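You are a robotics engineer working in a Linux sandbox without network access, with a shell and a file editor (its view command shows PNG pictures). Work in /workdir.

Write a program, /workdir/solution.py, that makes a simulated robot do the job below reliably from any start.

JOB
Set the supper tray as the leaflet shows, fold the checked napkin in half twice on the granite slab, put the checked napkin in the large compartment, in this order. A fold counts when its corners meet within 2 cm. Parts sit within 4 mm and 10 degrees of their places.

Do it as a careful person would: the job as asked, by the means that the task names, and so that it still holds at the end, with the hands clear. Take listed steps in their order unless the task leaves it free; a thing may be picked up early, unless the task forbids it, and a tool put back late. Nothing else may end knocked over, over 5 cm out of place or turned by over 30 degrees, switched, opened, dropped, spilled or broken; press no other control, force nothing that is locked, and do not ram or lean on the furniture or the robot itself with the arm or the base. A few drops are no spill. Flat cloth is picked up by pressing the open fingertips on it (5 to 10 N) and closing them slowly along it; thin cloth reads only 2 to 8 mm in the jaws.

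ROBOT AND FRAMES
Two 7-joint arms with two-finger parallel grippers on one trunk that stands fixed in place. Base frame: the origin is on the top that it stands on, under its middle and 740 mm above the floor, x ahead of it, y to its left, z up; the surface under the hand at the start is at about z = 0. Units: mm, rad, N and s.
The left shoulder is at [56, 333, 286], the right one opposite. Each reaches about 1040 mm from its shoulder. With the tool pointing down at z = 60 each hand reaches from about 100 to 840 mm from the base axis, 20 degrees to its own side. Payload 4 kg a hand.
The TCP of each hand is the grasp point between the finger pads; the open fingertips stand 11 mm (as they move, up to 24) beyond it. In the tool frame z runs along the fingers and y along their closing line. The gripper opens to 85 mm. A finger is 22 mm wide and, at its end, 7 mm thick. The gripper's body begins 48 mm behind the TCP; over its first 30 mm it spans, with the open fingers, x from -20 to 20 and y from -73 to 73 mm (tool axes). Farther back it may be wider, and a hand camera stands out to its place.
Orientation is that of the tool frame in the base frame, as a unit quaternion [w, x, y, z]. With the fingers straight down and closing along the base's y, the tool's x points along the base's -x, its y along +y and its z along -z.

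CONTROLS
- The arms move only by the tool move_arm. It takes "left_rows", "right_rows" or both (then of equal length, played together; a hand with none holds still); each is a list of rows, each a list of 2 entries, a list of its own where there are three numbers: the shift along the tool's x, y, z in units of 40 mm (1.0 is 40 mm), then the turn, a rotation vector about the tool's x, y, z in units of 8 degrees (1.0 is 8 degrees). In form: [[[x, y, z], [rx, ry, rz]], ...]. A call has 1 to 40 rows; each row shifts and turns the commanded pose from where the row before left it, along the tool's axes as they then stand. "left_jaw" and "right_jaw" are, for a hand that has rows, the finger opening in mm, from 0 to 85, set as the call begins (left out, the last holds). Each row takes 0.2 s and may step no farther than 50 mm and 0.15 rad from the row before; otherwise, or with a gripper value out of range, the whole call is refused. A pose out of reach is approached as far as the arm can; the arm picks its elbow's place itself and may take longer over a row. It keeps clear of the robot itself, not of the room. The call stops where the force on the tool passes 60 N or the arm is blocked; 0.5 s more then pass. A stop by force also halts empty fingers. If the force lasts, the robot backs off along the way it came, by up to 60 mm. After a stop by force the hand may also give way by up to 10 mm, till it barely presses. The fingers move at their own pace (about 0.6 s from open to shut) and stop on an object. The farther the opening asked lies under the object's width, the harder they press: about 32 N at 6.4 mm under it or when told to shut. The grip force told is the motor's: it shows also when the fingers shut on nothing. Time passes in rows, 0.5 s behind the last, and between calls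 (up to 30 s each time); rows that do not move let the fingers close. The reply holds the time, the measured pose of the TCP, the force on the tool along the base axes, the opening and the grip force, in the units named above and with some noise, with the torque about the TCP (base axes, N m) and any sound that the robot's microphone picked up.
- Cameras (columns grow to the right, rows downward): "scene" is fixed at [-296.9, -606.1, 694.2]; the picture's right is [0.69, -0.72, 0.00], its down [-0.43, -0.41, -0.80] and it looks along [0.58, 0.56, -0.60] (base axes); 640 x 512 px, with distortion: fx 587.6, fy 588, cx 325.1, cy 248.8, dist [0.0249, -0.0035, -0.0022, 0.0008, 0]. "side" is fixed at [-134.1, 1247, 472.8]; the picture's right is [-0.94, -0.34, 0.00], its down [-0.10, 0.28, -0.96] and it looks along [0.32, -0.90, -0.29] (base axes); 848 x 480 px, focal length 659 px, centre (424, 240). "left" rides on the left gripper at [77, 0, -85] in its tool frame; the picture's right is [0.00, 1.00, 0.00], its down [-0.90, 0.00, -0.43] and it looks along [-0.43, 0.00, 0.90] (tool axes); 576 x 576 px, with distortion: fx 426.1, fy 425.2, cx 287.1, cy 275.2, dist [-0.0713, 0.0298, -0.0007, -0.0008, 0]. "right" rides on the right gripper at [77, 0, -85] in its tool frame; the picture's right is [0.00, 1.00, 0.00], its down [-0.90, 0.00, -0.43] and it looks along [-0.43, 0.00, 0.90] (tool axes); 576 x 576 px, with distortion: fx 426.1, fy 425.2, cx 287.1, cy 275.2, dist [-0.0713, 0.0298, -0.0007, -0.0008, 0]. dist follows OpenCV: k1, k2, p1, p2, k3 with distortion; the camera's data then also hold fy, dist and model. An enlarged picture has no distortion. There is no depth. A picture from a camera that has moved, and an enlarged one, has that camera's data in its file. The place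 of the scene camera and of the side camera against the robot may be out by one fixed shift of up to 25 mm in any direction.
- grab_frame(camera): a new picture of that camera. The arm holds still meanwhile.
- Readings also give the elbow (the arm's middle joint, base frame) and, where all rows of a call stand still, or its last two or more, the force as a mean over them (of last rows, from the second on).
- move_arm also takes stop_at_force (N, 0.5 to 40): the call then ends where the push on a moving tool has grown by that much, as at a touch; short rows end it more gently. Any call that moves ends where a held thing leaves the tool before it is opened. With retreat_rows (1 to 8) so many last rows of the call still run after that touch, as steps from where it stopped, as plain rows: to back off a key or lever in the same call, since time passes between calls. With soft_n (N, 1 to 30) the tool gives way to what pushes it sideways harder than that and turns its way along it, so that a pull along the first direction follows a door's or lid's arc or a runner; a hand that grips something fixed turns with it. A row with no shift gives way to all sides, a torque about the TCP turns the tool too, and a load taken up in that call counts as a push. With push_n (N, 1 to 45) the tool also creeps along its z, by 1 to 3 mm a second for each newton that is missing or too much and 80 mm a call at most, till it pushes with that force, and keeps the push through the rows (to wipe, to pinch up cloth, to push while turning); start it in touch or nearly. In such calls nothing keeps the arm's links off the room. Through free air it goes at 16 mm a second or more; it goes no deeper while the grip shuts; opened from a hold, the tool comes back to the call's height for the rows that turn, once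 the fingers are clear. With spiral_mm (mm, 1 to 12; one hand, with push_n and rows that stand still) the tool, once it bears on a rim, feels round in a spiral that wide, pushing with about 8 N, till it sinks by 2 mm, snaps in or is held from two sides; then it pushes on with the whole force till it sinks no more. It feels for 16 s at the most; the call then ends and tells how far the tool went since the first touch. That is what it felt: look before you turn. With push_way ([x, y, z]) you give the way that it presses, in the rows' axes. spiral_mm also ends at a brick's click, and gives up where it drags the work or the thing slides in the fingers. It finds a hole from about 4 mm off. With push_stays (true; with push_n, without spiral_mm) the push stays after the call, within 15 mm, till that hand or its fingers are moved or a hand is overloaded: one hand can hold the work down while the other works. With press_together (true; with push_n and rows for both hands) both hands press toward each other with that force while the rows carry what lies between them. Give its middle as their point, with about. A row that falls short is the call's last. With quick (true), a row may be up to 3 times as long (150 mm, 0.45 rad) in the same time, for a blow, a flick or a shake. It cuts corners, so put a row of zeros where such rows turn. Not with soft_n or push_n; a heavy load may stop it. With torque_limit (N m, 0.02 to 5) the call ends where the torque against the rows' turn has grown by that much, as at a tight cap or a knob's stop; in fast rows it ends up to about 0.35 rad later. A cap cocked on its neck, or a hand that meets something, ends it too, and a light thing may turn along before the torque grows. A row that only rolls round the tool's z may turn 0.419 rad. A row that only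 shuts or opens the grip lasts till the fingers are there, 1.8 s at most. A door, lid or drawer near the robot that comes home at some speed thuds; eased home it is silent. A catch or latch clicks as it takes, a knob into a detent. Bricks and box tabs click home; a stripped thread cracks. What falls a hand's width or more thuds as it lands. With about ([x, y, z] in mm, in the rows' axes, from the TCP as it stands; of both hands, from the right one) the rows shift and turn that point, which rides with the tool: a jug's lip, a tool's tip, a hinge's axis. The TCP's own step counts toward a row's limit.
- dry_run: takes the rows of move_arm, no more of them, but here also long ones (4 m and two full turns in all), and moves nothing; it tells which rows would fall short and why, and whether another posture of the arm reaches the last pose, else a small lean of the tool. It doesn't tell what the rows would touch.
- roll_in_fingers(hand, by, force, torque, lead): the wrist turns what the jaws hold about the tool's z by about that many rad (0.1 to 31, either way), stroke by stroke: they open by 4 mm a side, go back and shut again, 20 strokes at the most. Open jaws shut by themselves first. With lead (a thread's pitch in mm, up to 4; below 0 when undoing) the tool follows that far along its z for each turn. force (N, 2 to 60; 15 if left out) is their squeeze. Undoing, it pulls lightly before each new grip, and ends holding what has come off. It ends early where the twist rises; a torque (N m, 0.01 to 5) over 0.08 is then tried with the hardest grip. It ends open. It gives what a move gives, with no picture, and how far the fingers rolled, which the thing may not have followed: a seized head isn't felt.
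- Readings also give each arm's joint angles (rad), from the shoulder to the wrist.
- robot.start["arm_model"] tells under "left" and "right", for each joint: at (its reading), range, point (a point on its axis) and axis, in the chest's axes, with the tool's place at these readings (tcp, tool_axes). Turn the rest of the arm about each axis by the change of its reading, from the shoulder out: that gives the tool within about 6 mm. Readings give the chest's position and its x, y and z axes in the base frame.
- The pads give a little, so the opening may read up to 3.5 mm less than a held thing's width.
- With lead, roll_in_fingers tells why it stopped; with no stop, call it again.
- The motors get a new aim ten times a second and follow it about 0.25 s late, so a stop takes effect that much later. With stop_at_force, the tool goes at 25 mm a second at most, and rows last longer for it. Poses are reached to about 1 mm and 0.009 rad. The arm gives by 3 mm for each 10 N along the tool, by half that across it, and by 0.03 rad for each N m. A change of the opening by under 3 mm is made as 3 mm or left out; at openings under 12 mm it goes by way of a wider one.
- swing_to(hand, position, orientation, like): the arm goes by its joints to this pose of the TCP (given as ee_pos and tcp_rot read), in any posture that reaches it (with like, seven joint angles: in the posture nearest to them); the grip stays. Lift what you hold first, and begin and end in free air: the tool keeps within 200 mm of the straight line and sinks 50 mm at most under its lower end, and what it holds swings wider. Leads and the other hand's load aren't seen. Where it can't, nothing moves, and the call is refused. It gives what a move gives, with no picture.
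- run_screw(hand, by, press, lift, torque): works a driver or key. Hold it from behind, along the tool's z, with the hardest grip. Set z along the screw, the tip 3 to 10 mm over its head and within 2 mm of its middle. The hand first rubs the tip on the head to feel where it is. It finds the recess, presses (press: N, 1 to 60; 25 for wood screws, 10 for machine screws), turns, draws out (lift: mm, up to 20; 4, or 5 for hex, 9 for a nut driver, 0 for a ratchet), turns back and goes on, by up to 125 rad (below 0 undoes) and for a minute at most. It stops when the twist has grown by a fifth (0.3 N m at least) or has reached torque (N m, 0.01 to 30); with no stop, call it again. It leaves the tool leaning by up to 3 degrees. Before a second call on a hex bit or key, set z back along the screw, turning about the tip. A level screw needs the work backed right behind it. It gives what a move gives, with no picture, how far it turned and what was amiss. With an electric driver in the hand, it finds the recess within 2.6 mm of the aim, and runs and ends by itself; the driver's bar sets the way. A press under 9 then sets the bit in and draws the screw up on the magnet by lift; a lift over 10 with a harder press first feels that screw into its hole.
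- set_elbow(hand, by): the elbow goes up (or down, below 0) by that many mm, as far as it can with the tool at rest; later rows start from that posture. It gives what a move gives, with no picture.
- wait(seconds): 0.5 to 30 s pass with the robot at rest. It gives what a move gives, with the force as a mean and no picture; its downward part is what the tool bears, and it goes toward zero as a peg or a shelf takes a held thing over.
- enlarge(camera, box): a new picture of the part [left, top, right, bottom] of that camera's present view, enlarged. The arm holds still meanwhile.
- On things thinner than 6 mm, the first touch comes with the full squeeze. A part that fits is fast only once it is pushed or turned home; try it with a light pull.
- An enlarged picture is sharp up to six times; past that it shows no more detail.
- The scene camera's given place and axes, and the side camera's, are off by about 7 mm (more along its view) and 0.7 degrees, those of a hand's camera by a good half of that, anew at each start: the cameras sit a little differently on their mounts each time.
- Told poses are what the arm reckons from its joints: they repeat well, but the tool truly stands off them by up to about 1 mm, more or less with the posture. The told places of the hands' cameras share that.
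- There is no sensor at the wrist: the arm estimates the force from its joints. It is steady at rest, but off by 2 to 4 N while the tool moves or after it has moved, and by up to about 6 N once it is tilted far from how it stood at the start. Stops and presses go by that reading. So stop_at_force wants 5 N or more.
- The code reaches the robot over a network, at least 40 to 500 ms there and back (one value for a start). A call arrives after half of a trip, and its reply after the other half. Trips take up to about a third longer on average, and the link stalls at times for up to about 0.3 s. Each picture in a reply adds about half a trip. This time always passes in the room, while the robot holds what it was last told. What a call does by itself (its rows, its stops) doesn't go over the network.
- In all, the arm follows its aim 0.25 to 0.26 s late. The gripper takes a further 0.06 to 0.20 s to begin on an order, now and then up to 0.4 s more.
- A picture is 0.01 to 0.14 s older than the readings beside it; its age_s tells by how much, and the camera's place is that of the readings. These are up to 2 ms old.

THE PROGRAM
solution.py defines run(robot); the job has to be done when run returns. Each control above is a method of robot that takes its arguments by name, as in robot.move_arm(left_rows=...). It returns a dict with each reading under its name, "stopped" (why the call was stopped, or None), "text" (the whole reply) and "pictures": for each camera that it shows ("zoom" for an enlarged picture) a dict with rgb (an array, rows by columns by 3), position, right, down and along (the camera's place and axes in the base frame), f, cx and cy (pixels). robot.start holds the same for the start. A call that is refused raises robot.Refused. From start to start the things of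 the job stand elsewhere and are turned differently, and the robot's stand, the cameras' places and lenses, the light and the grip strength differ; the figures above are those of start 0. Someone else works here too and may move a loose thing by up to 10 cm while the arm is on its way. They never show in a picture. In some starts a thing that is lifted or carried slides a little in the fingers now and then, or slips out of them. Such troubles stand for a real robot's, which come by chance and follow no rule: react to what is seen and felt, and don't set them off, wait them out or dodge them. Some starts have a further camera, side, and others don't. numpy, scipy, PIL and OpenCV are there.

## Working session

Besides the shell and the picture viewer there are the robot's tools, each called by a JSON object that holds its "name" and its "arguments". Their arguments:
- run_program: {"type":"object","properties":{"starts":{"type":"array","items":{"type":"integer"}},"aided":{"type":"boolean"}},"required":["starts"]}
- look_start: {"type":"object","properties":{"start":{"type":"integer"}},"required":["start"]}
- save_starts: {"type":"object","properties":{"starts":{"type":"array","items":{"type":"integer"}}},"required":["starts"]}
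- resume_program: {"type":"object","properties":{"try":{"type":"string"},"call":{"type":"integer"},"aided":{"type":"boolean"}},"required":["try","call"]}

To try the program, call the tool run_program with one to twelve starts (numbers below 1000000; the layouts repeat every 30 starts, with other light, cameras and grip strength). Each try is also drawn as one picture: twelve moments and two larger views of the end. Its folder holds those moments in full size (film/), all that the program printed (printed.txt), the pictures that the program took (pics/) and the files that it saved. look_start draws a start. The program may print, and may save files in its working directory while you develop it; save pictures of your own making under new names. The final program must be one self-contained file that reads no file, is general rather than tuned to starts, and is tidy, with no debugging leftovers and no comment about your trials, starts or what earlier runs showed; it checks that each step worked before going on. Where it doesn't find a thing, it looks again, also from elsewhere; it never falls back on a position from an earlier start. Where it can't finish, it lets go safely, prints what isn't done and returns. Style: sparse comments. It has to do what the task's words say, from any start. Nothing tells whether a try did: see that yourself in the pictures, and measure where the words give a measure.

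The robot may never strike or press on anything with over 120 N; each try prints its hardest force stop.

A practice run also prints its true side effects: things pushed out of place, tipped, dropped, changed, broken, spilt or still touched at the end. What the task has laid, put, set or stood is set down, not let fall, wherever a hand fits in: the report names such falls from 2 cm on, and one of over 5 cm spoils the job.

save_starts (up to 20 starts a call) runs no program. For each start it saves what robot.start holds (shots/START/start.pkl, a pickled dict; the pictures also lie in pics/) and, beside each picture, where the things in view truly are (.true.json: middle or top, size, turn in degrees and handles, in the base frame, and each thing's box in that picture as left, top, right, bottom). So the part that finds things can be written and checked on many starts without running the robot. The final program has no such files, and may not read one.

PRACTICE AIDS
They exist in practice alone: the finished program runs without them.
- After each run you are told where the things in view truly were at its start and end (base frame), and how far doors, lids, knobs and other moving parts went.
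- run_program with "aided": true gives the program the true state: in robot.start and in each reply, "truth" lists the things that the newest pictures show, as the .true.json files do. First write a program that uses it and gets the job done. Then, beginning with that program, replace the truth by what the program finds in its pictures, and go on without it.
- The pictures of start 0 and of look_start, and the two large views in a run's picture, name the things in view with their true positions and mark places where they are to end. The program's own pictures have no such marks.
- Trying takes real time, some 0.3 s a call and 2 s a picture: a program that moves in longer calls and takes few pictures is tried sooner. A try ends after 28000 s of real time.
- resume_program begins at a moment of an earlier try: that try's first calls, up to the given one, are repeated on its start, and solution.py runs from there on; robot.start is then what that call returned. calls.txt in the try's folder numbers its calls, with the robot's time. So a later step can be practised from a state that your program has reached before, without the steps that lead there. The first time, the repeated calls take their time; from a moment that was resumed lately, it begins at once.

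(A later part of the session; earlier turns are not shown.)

{"name": "run_program", "arguments": {"starts": [5463,5461,5462,5471,5473,5483,5478,5467], "aided": true}}

```text
start 5463: the program ran to its end; ended at 537 s after 259 calls; force stops 0; side effects: none; picture: runs/027_start5463/film.png
truly, at the start (base frame, mm): soup cup middle [98.0, -72.0, 34.0], turned -141.0 degrees; soup cup cover middle [260.0, -11.0, 17.0], turned -125.0 degrees; salt pot middle [429.0, 120.0, 27.0], turned 133.0 degrees; pepper pot middle [475.0, 150.0, 27.0], turned -144.0 degrees; relish dish middle [401.0, -43.0, 16.0], turned -117.0 degrees; beech soup spoon middle [228.0, 78.0, 7.0], turned -80.0 degrees; checked napkin middle [371.0, -594.0, 8.0], its own corners [[209.0, -422.0, 9.0], [202.0, -746.0, 9.0], [525.0, -759.0, 9.0], [532.0, -436.0, 9.0]], 100% lying open; granite slab top [371.0, -593.0, 8.0], turned -91.0 degrees; large compartment top [301.0, -192.0, 6.0], turned -91.0 degrees; supper tray middle [357.0, -223.0, 9.0], turned -91.0 degrees; leaflet middle [646.0, -178.0, 133.0], turned -91.0 degrees; empanada middle [422.0, 271.0, 23.0], turned -88.0 degrees; empanada middle [340.0, 272.0, 23.0], turned -97.0 degrees; walnut board middle [340.0, 272.0, 6.0], turned -91.0 degrees; empanada middle [258.0, 273.0, 23.0], turned -86.0 degrees
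truly, at the end (base frame, mm): soup cup middle [464.0, -137.0, 40.0], turned 165.0 degrees; soup cup cover middle [463.0, -137.0, 84.0], turned -156.0 degrees; salt pot middle [443.0, -282.0, 33.0], turned 149.0 degrees; pepper pot middle [482.0, -330.0, 33.0], turned 155.0 degrees; relish dish middle [463.0, -220.0, 22.0], turned -142.0 degrees; beech soup spoon middle [295.0, -330.0, 13.0], turned -91.0 degrees; checked napkin middle [371.0, -594.0, 8.0], its own corners [[209.0, -422.0, 9.0], [202.0, -746.0, 9.0], [525.0, -759.0, 9.0], [532.0, -436.0, 9.0]], 100% lying open; granite slab top [371.0, -593.0, 8.0], turned -91.0 degrees; large compartment top [301.0, -192.0, 6.0], turned -91.0 degrees; supper tray middle [357.0, -223.0, 9.0], turned -91.0 degrees; leaflet middle [646.0, -178.0, 133.0], turned -91.0 degrees; white pizza box left back ear middle [241.0, 707.0, 2.0], turned to 0.0 degrees (shut 90.0, open 0.0)
truly, parts that move: white pizza box inner wall turns from 90 (shut) to 0 (open) degrees: 0 at the start, 0 to 0 on the way, 0 at the end; white pizza box wall top turns from 90 (shut) to 0 (open) degrees: -0 at the start, -0 to -0 on the way, -0 at the end; white pizza box right front ear turns from 90 (shut) to 0 (open) degrees: -0 at the start, -0 to -0 on the way, -0 at the end; white pizza box left back ear turns from 90 (shut) to 0 (open) degrees: 0 at the start, 0 to 0 on the way, 0 at the end

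start 5461: the program ran to its end; ended at 409 s after 185 calls; force stops 0; side effects: none; picture: runs/027_start5461/film.png
truly, at the start (base frame, mm): soup cup middle [119.0, -215.0, 34.0], turned -61.0 degrees; soup cup cover middle [304.0, -238.0, 17.0], turned -103.0 degrees; salt pot middle [503.0, -54.0, 27.0], turned 155.0 degrees; pepper pot middle [505.0, -152.0, 27.0], turned -71.0 degrees; relish dish middle [434.0, -202.0, 16.0], turned -82.0 degrees; beech soup spoon middle [233.0, -122.0, 7.0], turned -121.0 degrees; checked napkin middle [371.0, -806.0, 8.0], its own corners [[209.0, -634.0, 9.0], [202.0, -958.0, 9.0], [525.0, -972.0, 9.0], [532.0, -648.0, 9.0]], 100% lying open; granite slab top [371.0, -806.0, 8.0], turned -91.0 degrees; large compartment top [301.0, -404.0, 6.0], turned -91.0 degrees; leaflet middle [646.0, -390.0, 133.0], turned -91.0 degrees; supper tray middle [357.0, -435.0, 9.0], turned -91.0 degrees; empanada middle [422.0, 59.0, 23.0], turned -88.0 degrees; empanada middle [340.0, 60.0, 23.0], turned -97.0 degrees; walnut board middle [340.0, 60.0, 6.0], turned -91.0 degrees; empanada middle [258.0, 61.0, 23.0], turned -86.0 degrees
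truly, at the end (base frame, mm): soup cup middle [465.0, -346.0, 40.0], turned -122.0 degrees; soup cup cover middle [465.0, -347.0, 84.0], turned -127.0 degrees; salt pot middle [443.0, -493.0, 33.0], turned 149.0 degrees; pepper pot middle [484.0, -539.0, 33.0], turned -91.0 degrees; relish dish middle [464.0, -429.0, 22.0], turned -84.0 degrees; beech soup spoon middle [297.0, -539.0, 13.0], turned -92.0 degrees; checked napkin middle [371.0, -806.0, 8.0], its own corners [[209.0, -634.0, 9.0], [202.0, -958.0, 9.0], [525.0, -972.0, 9.0], [532.0, -648.0, 9.0]], 100% lying open; granite slab top [371.0, -806.0, 8.0], turned -91.0 degrees; large compartment top [302.0, -403.0, 6.0], turned -91.0 degrees; supper tray middle [358.0, -434.0, 9.0], turned -91.0 degrees; leaflet middle [646.0, -390.0, 133.0], turned -91.0 degrees
truly, parts that move: white pizza box inner wall turns from 90 (shut) to 0 (open) degrees: 0 at the start, 0 to 0 on the way, 0 at the end; white pizza box right front ear turns from 90 (shut) to 0 (open) degrees: -0 at the start, -0 to -0 on the way, -0 at the end; white pizza box wall top turns from 90 (shut) to 0 (open) degrees: -0 at the start, -0 to -0 on the way, -0 at the end
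solution.py:781: RuntimeWarning: divide by zero encountered in log
  light = np.log(view.sample(grid(top, 0, 11, 0.25), view.colours()[..., 0]))
solution.py:782: RuntimeWarning: invalid value encountered in subtract
  dark = ndimage.gaussian_filter(light, 9) - ndimage.gaussian_filter(light, 2.5)

start 5462: the program crashed; ended at 445 s after 191 calls; force stops 0; side effects: none; picture: runs/027_start5462/film.png
truly, at the start (base frame, mm): soup cup middle [270.0, 428.0, 34.0], turned -118.0 degrees; soup cup cover middle [388.0, 401.0, 17.0], turned -88.0 degrees; salt pot middle [488.0, 572.0, 27.0], turned 119.0 degrees; pepper pot middle [584.0, 579.0, 27.0], turned -162.0 degrees; relish dish middle [500.0, 486.0, 16.0], turned -52.0 degrees; beech soup spoon middle [170.0, 454.0, 7.0], turned -52.0 degrees; checked napkin middle [371.0, -170.0, 8.0], its own corners [[209.0, 2.0, 9.0], [202.0, -322.0, 9.0], [525.0, -335.0, 9.0], [532.0, -12.0, 9.0]], 100% lying open; granite slab top [371.0, -169.0, 8.0], turned -91.0 degrees; large compartment top [301.0, 232.0, 6.0], turned -91.0 degrees; supper tray middle [357.0, 201.0, 9.0], turned -91.0 degrees; empanada middle [422.0, 695.0, 23.0], turned -88.0 degrees; leaflet middle [646.0, 247.0, 133.0], turned -91.0 degrees; empanada middle [340.0, 696.0, 23.0], turned -97.0 degrees; walnut board middle [340.0, 696.0, 6.0], turned -91.0 degrees; empanada middle [258.0, 698.0, 23.0], turned -86.0 degrees
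truly, at the end (base frame, mm): soup cup middle [461.0, 286.0, 47.0], turned -154.0 degrees; soup cup cover middle [388.0, 401.0, 17.0], turned -88.0 degrees; salt pot middle [488.0, 572.0, 27.0], turned 119.0 degrees; pepper pot middle [584.0, 579.0, 27.0], turned -162.0 degrees; relish dish middle [500.0, 486.0, 16.0], turned -52.0 degrees; beech soup spoon middle [170.0, 454.0, 7.0], turned -52.0 degrees; checked napkin middle [371.0, -170.0, 8.0], its own corners [[209.0, 2.0, 9.0], [202.0, -322.0, 9.0], [525.0, -335.0, 9.0], [532.0, -12.0, 9.0]], 100% lying open; granite slab top [371.0, -169.0, 8.0], turned -91.0 degrees; large compartment top [302.0, 226.0, 6.0], turned -91.0 degrees; supper tray middle [358.0, 195.0, 9.0], turned -91.0 degrees; leaflet middle [646.0, 247.0, 133.0], turned -91.0 degrees; empanada middle [422.0, 695.0, 23.0], turned -88.0 degrees; empanada middle [340.0, 696.0, 23.0], turned -97.0 degrees; walnut board middle [340.0, 696.0, 6.0], turned -91.0 degrees; empanada middle [258.0, 698.0, 23.0], turned -86.0 degrees
truly, parts that move: white pizza box inner wall turns from 90 (shut) to 0 (open) degrees: 0 at the start, 0 to 0 on the way, 0 at the end; white pizza box wall top turns from 90 (shut) to 0 (open) degrees: -0 at the start, -0 to -0 on the way, -0 at the end
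Traceback (most recent call last):
  File "solution.py", line 1406, in run
    for part in T.parts: T.set_part(part)
                         ~~~~~~~~~~^^^^^^
  File "solution.py", line 1217, in set_part
    raise Trouble(f"the {part.name} doesn't sit in its place")
<run_path>.Trouble: the cup doesn't sit in its place

start 5471: the program crashed; ended at 268 s after 78 calls; force stops 0; side effects: none; picture: runs/027_start5471/film.png
truly, at the start (base frame, mm): soup cup middle [253.0, 339.0, 34.0], turned -119.0 degrees; soup cup cover middle [339.0, 319.0, 17.0], turned -109.0 degrees; salt pot middle [505.0, 434.0, 27.0], turned -8.0 degrees; pepper pot middle [489.0, 507.0, 27.0], turned -145.0 degrees; relish dish middle [418.0, 375.0, 16.0], turned -66.0 degrees; beech soup spoon middle [153.0, 444.0, 7.0], turned -118.0 degrees; checked napkin middle [371.0, -241.0, 8.0], its own corners [[209.0, -69.0, 9.0], [202.0, -392.0, 9.0], [525.0, -406.0, 9.0], [532.0, -82.0, 9.0]], 100% lying open; granite slab top [371.0, -240.0, 8.0], turned -91.0 degrees; large compartment top [301.0, 161.0, 6.0], turned -91.0 degrees; leaflet middle [646.0, 176.0, 133.0], turned -91.0 degrees; supper tray middle [357.0, 130.0, 9.0], turned -91.0 degrees; empanada middle [422.0, 624.0, 23.0], turned -88.0 degrees; empanada middle [340.0, 626.0, 23.0], turned -97.0 degrees; walnut board middle [340.0, 626.0, 6.0], turned -91.0 degrees
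truly, at the end (base frame, mm): soup cup middle [253.0, 339.0, 34.0], turned -119.0 degrees; soup cup cover middle [339.0, 319.0, 17.0], turned -109.0 degrees; salt pot middle [505.0, 434.0, 27.0], turned -8.0 degrees; pepper pot middle [489.0, 507.0, 27.0], turned -145.0 degrees; relish dish middle [418.0, 375.0, 16.0], turned -66.0 degrees; beech soup spoon middle [153.0, 444.0, 7.0], turned -118.0 degrees; checked napkin middle [371.0, -241.0, 8.0], its own corners [[209.0, -69.0, 9.0], [202.0, -392.0, 9.0], [525.0, -406.0, 9.0], [532.0, -82.0, 9.0]], 100% lying open; granite slab top [371.0, -240.0, 8.0], turned -91.0 degrees; large compartment top [301.0, 161.0, 6.0], turned -91.0 degrees; supper tray middle [357.0, 130.0, 9.0], turned -91.0 degrees; empanada middle [258.0, 627.0, 23.0], turned -86.0 degrees; empanada middle [340.0, 626.0, 23.0], turned -97.0 degrees; walnut board middle [340.0, 626.0, 6.0], turned -91.0 degrees; empanada middle [422.0, 624.0, 23.0], turned -88.0 degrees; leaflet middle [646.0, 176.0, 133.0], turned -91.0 degrees; white pizza box inner wall middle [352.0, 764.0, 2.0], turned to 0.0 degrees (shut 90.0, open 0.0)
truly, parts that move: white pizza box inner wall turns from 90 (shut) to 0 (open) degrees: 0 at the start, 0 to 0 on the way, 0 at the end
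Traceback (most recent call last):
  File "solution.py", line 1406, in run
    for part in T.parts: T.set_part(part)
                         ~~~~~~~~~~^^^^^^
  File "solution.py", line 1217, in set_part
    raise Trouble(f"the {part.name} doesn't sit in its place")
<run_path>.Trouble: the cup doesn't sit in its place

start 5473: the program crashed; ended at 409 s after 180 calls; force stops 0; side effects: none; picture: runs/027_start5473/film.png
truly, at the start (base frame, mm): soup cup middle [270.0, 349.0, 34.0], turned -82.0 degrees; soup cup cover middle [416.0, 380.0, 17.0], turned -92.0 degrees; salt pot middle [472.0, 497.0, 27.0], turned 49.0 degrees; pepper pot middle [510.0, 434.0, 27.0], turned -59.0 degrees; relish dish middle [536.0, 542.0, 16.0], turned -54.0 degrees; beech soup spoon middle [328.0, 483.0, 7.0], turned -88.0 degrees; checked napkin middle [407.0, -205.0, 8.0], its own corners [[244.0, -33.0, 9.0], [237.0, -357.0, 9.0], [560.0, -370.0, 9.0], [567.0, -47.0, 9.0]], 100% lying open; granite slab top [406.0, -205.0, 8.0], turned -91.0 degrees; large compartment top [336.0, 197.0, 6.0], turned -91.0 degrees; empanada middle [457.0, 660.0, 23.0], turned -88.0 degrees; empanada middle [375.0, 661.0, 23.0], turned -97.0 degrees; supper tray middle [392.0, 166.0, 9.0], turned -91.0 degrees; walnut board middle [375.0, 661.0, 6.0], turned -91.0 degrees; empanada middle [293.0, 662.0, 23.0], turned -86.0 degrees; leaflet middle [682.0, 233.0, 133.0], turned -91.0 degrees; white pizza box inner wall middle [387.0, 799.0, 2.0], turned to 0.0 degrees (shut 90.0, open 0.0)
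truly, at the end (base frame, mm): soup cup middle [498.0, 257.0, 49.0], turned -153.0 degrees; soup cup cover middle [416.0, 380.0, 17.0], turned -92.0 degrees; salt pot middle [472.0, 497.0, 27.0], turned 49.0 degrees; pepper pot middle [510.0, 434.0, 27.0], turned -59.0 degrees; relish dish middle [536.0, 542.0, 16.0], turned -54.0 degrees; beech soup spoon middle [328.0, 483.0, 7.0], turned -88.0 degrees; checked napkin middle [407.0, -205.0, 8.0], its own corners [[244.0, -33.0, 9.0], [237.0, -357.0, 9.0], [560.0, -370.0, 9.0], [567.0, -47.0, 9.0]], 100% lying open; granite slab top [406.0, -205.0, 8.0], turned -91.0 degrees; large compartment top [320.0, 186.0, 6.0], turned -90.0 degrees; leaflet middle [682.0, 233.0, 133.0], turned -91.0 degrees; supper tray middle [377.0, 156.0, 9.0], turned -90.0 degrees; empanada middle [457.0, 660.0, 23.0], turned -88.0 degrees; empanada middle [375.0, 661.0, 23.0], turned -97.0 degrees; walnut board middle [375.0, 661.0, 6.0], turned -91.0 degrees; empanada middle [293.0, 662.0, 23.0], turned -86.0 degrees
truly, parts that move: white pizza box inner wall turns from 90 (shut) to 0 (open) degrees: 0 at the start, 0 to 0 on the way, 0 at the end
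solution.py:781: RuntimeWarning: divide by zero encountered in log
  light = np.log(view.sample(grid(top, 0, 11, 0.25), view.colours()[..., 0]))
solution.py:782: RuntimeWarning: invalid value encountered in subtract
  dark = ndimage.gaussian_filter(light, 9) - ndimage.gaussian_filter(light, 2.5)
Traceback (most recent call last):
  File "solution.py", line 1406, in run
    for part in T.parts: T.set_part(part)
                         ~~~~~~~~~~^^^^^^
  File "solution.py", line 1217, in set_part
    raise Trouble(f"the {part.name} doesn't sit in its place")
<run_path>.Trouble: the cup doesn't sit in its place

start 5483: the program crashed; ended at 186 s after 80 calls; force stops 0; side effects: none; picture: runs/027_start5483/film.png
truly, at the start (base frame, mm): soup cup middle [100.0, 68.0, 34.0], turned -82.0 degrees; soup cup cover middle [263.0, 34.0, 17.0], turned -61.0 degrees; salt pot middle [514.0, 137.0, 27.0], turned 87.0 degrees; pepper pot middle [450.0, 173.0, 27.0], turned 61.0 degrees; relish dish middle [419.0, 83.0, 16.0], turned -73.0 degrees; beech soup spoon middle [273.0, 144.0, 7.0], turned -67.0 degrees; checked napkin middle [371.0, -524.0, 8.0], its own corners [[209.0, -352.0, 9.0], [202.0, -675.0, 9.0], [525.0, -689.0, 9.0], [532.0, -365.0, 9.0]], 100% lying open; granite slab top [371.0, -523.0, 8.0], turned -91.0 degrees; large compartment top [301.0, -122.0, 6.0], turned -91.0 degrees; leaflet middle [646.0, -107.0, 133.0], turned -91.0 degrees; supper tray middle [357.0, -152.0, 9.0], turned -91.0 degrees
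truly, at the end (base frame, mm): soup cup middle [469.0, -65.0, 47.0], turned -114.0 degrees; soup cup cover middle [263.0, 34.0, 17.0], turned -61.0 degrees; salt pot middle [514.0, 137.0, 27.0], turned 87.0 degrees; pepper pot middle [450.0, 173.0, 27.0], turned 61.0 degrees; relish dish middle [419.0, 83.0, 16.0], turned -73.0 degrees; beech soup spoon middle [273.0, 144.0, 7.0], turned -67.0 degrees; checked napkin middle [371.0, -524.0, 8.0], its own corners [[209.0, -352.0, 9.0], [202.0, -675.0, 9.0], [525.0, -689.0, 9.0], [532.0, -365.0, 9.0]], 100% lying open; granite slab top [371.0, -523.0, 8.0], turned -91.0 degrees; large compartment top [301.0, -122.0, 6.0], turned -91.0 degrees; supper tray middle [357.0, -152.0, 9.0], turned -91.0 degrees; leaflet middle [646.0, -107.0, 133.0], turned -91.0 degrees; empanada middle [422.0, 342.0, 23.0], turned -88.0 degrees; empanada middle [340.0, 343.0, 23.0], turned -97.0 degrees; walnut board middle [340.0, 343.0, 6.0], turned -91.0 degrees; empanada middle [258.0, 344.0, 23.0], turned -86.0 degrees
solution.py:781: RuntimeWarning: divide by zero encountered in log
  light = np.log(view.sample(grid(top, 0, 11, 0.25), view.colours()[..., 0]))
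solution.py:782: RuntimeWarning: invalid value encountered in subtract
  dark = ndimage.gaussian_filter(light, 9) - ndimage.gaussian_filter(light, 2.5)
Traceback (most recent call last):
  File "solution.py", line 1406, in run
    for part in T.parts: T.set_part(part)
                         ~~~~~~~~~~^^^^^^
  File "solution.py", line 1217, in set_part
    raise Trouble(f"the {part.name} doesn't sit in its place")
<run_path>.Trouble: the cup doesn't sit in its place

start 5478: the program crashed; ended at 204 s after 96 calls; force stops 0; side effects: none; picture: runs/027_start5478/film.png
truly, at the start (base frame, mm): soup cup middle [207.0, 328.0, 34.0], turned -82.0 degrees; soup cup cover middle [355.0, 345.0, 17.0], turned -91.0 degrees; salt pot middle [494.0, 542.0, 27.0], turned 135.0 degrees; pepper pot middle [522.0, 461.0, 27.0], turned -80.0 degrees; relish dish middle [453.0, 375.0, 16.0], turned -82.0 degrees; beech soup spoon middle [167.0, 442.0, 7.0], turned -54.0 degrees; checked napkin middle [371.0, -241.0, 8.0], its own corners [[209.0, -69.0, 9.0], [202.0, -392.0, 9.0], [525.0, -406.0, 9.0], [532.0, -82.0, 9.0]], 100% lying open; granite slab top [371.0, -240.0, 8.0], turned -91.0 degrees; large compartment top [301.0, 161.0, 6.0], turned -91.0 degrees; leaflet middle [646.0, 176.0, 133.0], turned -91.0 degrees; supper tray middle [357.0, 130.0, 9.0], turned -91.0 degrees; empanada middle [422.0, 624.0, 23.0], turned -88.0 degrees; empanada middle [340.0, 626.0, 23.0], turned -97.0 degrees; walnut board middle [340.0, 626.0, 6.0], turned -91.0 degrees
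truly, at the end (base frame, mm): soup cup middle [463.0, 217.0, 40.0], turned -112.0 degrees; soup cup cover middle [346.0, 253.0, 32.0], turned -113.0 degrees; salt pot middle [494.0, 542.0, 27.0], turned 135.0 degrees; pepper pot middle [522.0, 461.0, 27.0], turned -80.0 degrees; relish dish middle [453.0, 375.0, 16.0], turned -82.0 degrees; beech soup spoon middle [167.0, 442.0, 7.0], turned -54.0 degrees; checked napkin middle [371.0, -241.0, 8.0], its own corners [[209.0, -69.0, 9.0], [202.0, -392.0, 9.0], [525.0, -406.0, 9.0], [532.0, -82.0, 9.0]], 100% lying open; granite slab top [371.0, -240.0, 8.0], turned -91.0 degrees; large compartment top [301.0, 161.0, 6.0], turned -91.0 degrees; supper tray middle [357.0, 130.0, 9.0], turned -91.0 degrees; leaflet middle [646.0, 176.0, 133.0], turned -91.0 degrees; empanada middle [340.0, 626.0, 23.0], turned -97.0 degrees; walnut board middle [340.0, 626.0, 6.0], turned -91.0 degrees; empanada middle [422.0, 624.0, 23.0], turned -88.0 degrees; empanada middle [258.0, 627.0, 23.0], turned -86.0 degrees
truly, parts that move: white pizza box inner wall turns from 90 (shut) to 0 (open) degrees: 0 at the start, 0 to 0 on the way, 0 at the end
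Traceback (most recent call last):
  File "solution.py", line 1406, in run
    for part in T.parts: T.set_part(part)
                         ~~~~~~~~~~^^^^^^
  File "solution.py", line 1217, in set_part
    raise Trouble(f"the {part.name} doesn't sit in its place")
<run_path>.Trouble: the cover doesn't sit in its place

start 5467: the program crashed; ended at 344 s after 153 calls; force stops 0; side effects: none; picture: runs/027_start5467/film.png
truly, at the start (base frame, mm): soup cup middle [195.0, 393.0, 34.0], turned -91.0 degrees; soup cup cover middle [359.0, 448.0, 17.0], turned -61.0 degrees; salt pot middle [471.0, 526.0, 27.0], turned -104.0 degrees; pepper pot middle [545.0, 609.0, 27.0], turned -119.0 degrees; relish dish middle [511.0, 457.0, 16.0], turned -95.0 degrees; beech soup spoon middle [264.0, 553.0, 7.0], turned -97.0 degrees; checked napkin middle [407.0, -135.0, 8.0], its own corners [[244.0, 37.0, 9.0], [237.0, -286.0, 9.0], [560.0, -300.0, 9.0], [567.0, 24.0, 9.0]], 100% lying open; granite slab top [406.0, -134.0, 8.0], turned -91.0 degrees; large compartment top [336.0, 267.0, 6.0], turned -91.0 degrees; empanada middle [457.0, 730.0, 23.0], turned -88.0 degrees; empanada middle [375.0, 732.0, 23.0], turned -97.0 degrees; supper tray middle [392.0, 236.0, 9.0], turned -91.0 degrees; walnut board middle [375.0, 732.0, 6.0], turned -91.0 degrees; leaflet middle [682.0, 282.0, 133.0], turned -91.0 degrees; empanada middle [293.0, 733.0, 23.0], turned -86.0 degrees; white pizza box inner wall middle [387.0, 870.0, 2.0], turned to 0.0 degrees (shut 90.0, open 0.0)
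truly, at the end (base frame, mm): soup cup middle [502.0, 323.0, 47.0], turned -129.0 degrees; soup cup cover middle [359.0, 448.0, 17.0], turned -61.0 degrees; salt pot middle [471.0, 526.0, 27.0], turned -104.0 degrees; pepper pot middle [545.0, 609.0, 27.0], turned -119.0 degrees; relish dish middle [511.0, 457.0, 16.0], turned -95.0 degrees; beech soup spoon middle [264.0, 553.0, 7.0], turned -97.0 degrees; checked napkin middle [407.0, -135.0, 8.0], its own corners [[244.0, 37.0, 9.0], [237.0, -286.0, 9.0], [560.0, -300.0, 9.0], [567.0, 24.0, 9.0]], 100% lying open; granite slab top [406.0, -134.0, 8.0], turned -91.0 degrees; large compartment top [336.0, 267.0, 6.0], turned -91.0 degrees; supper tray middle [392.0, 236.0, 9.0], turned -91.0 degrees; leaflet middle [682.0, 282.0, 133.0], turned -91.0 degrees; empanada middle [457.0, 730.0, 23.0], turned -88.0 degrees; empanada middle [375.0, 732.0, 23.0], turned -97.0 degrees; walnut board middle [375.0, 732.0, 6.0], turned -91.0 degrees; empanada middle [293.0, 733.0, 23.0], turned -86.0 degrees
truly, parts that move: white pizza box inner wall turns from 90 (shut) to 0 (open) degrees: 0 at the start, 0 to 0 on the way, 0 at the end
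solution.py:781: RuntimeWarning: divide by zero encountered in log
  light = np.log(view.sample(grid(top, 0, 11, 0.25), view.colours()[..., 0]))
solution.py:782: RuntimeWarning: invalid value encountered in subtract
  dark = ndimage.gaussian_filter(light, 9) - ndimage.gaussian_filter(light, 2.5)
Traceback (most recent call last):
  File "solution.py", line 1406, in run
    for part in T.parts: T.set_part(part)
                         ~~~~~~~~~~^^^^^^
  File "solution.py", line 1217, in set_part
    raise Trouble(f"the {part.name} doesn't sit in its place")
<run_path>.Trouble: the cup doesn't sit in its place
```

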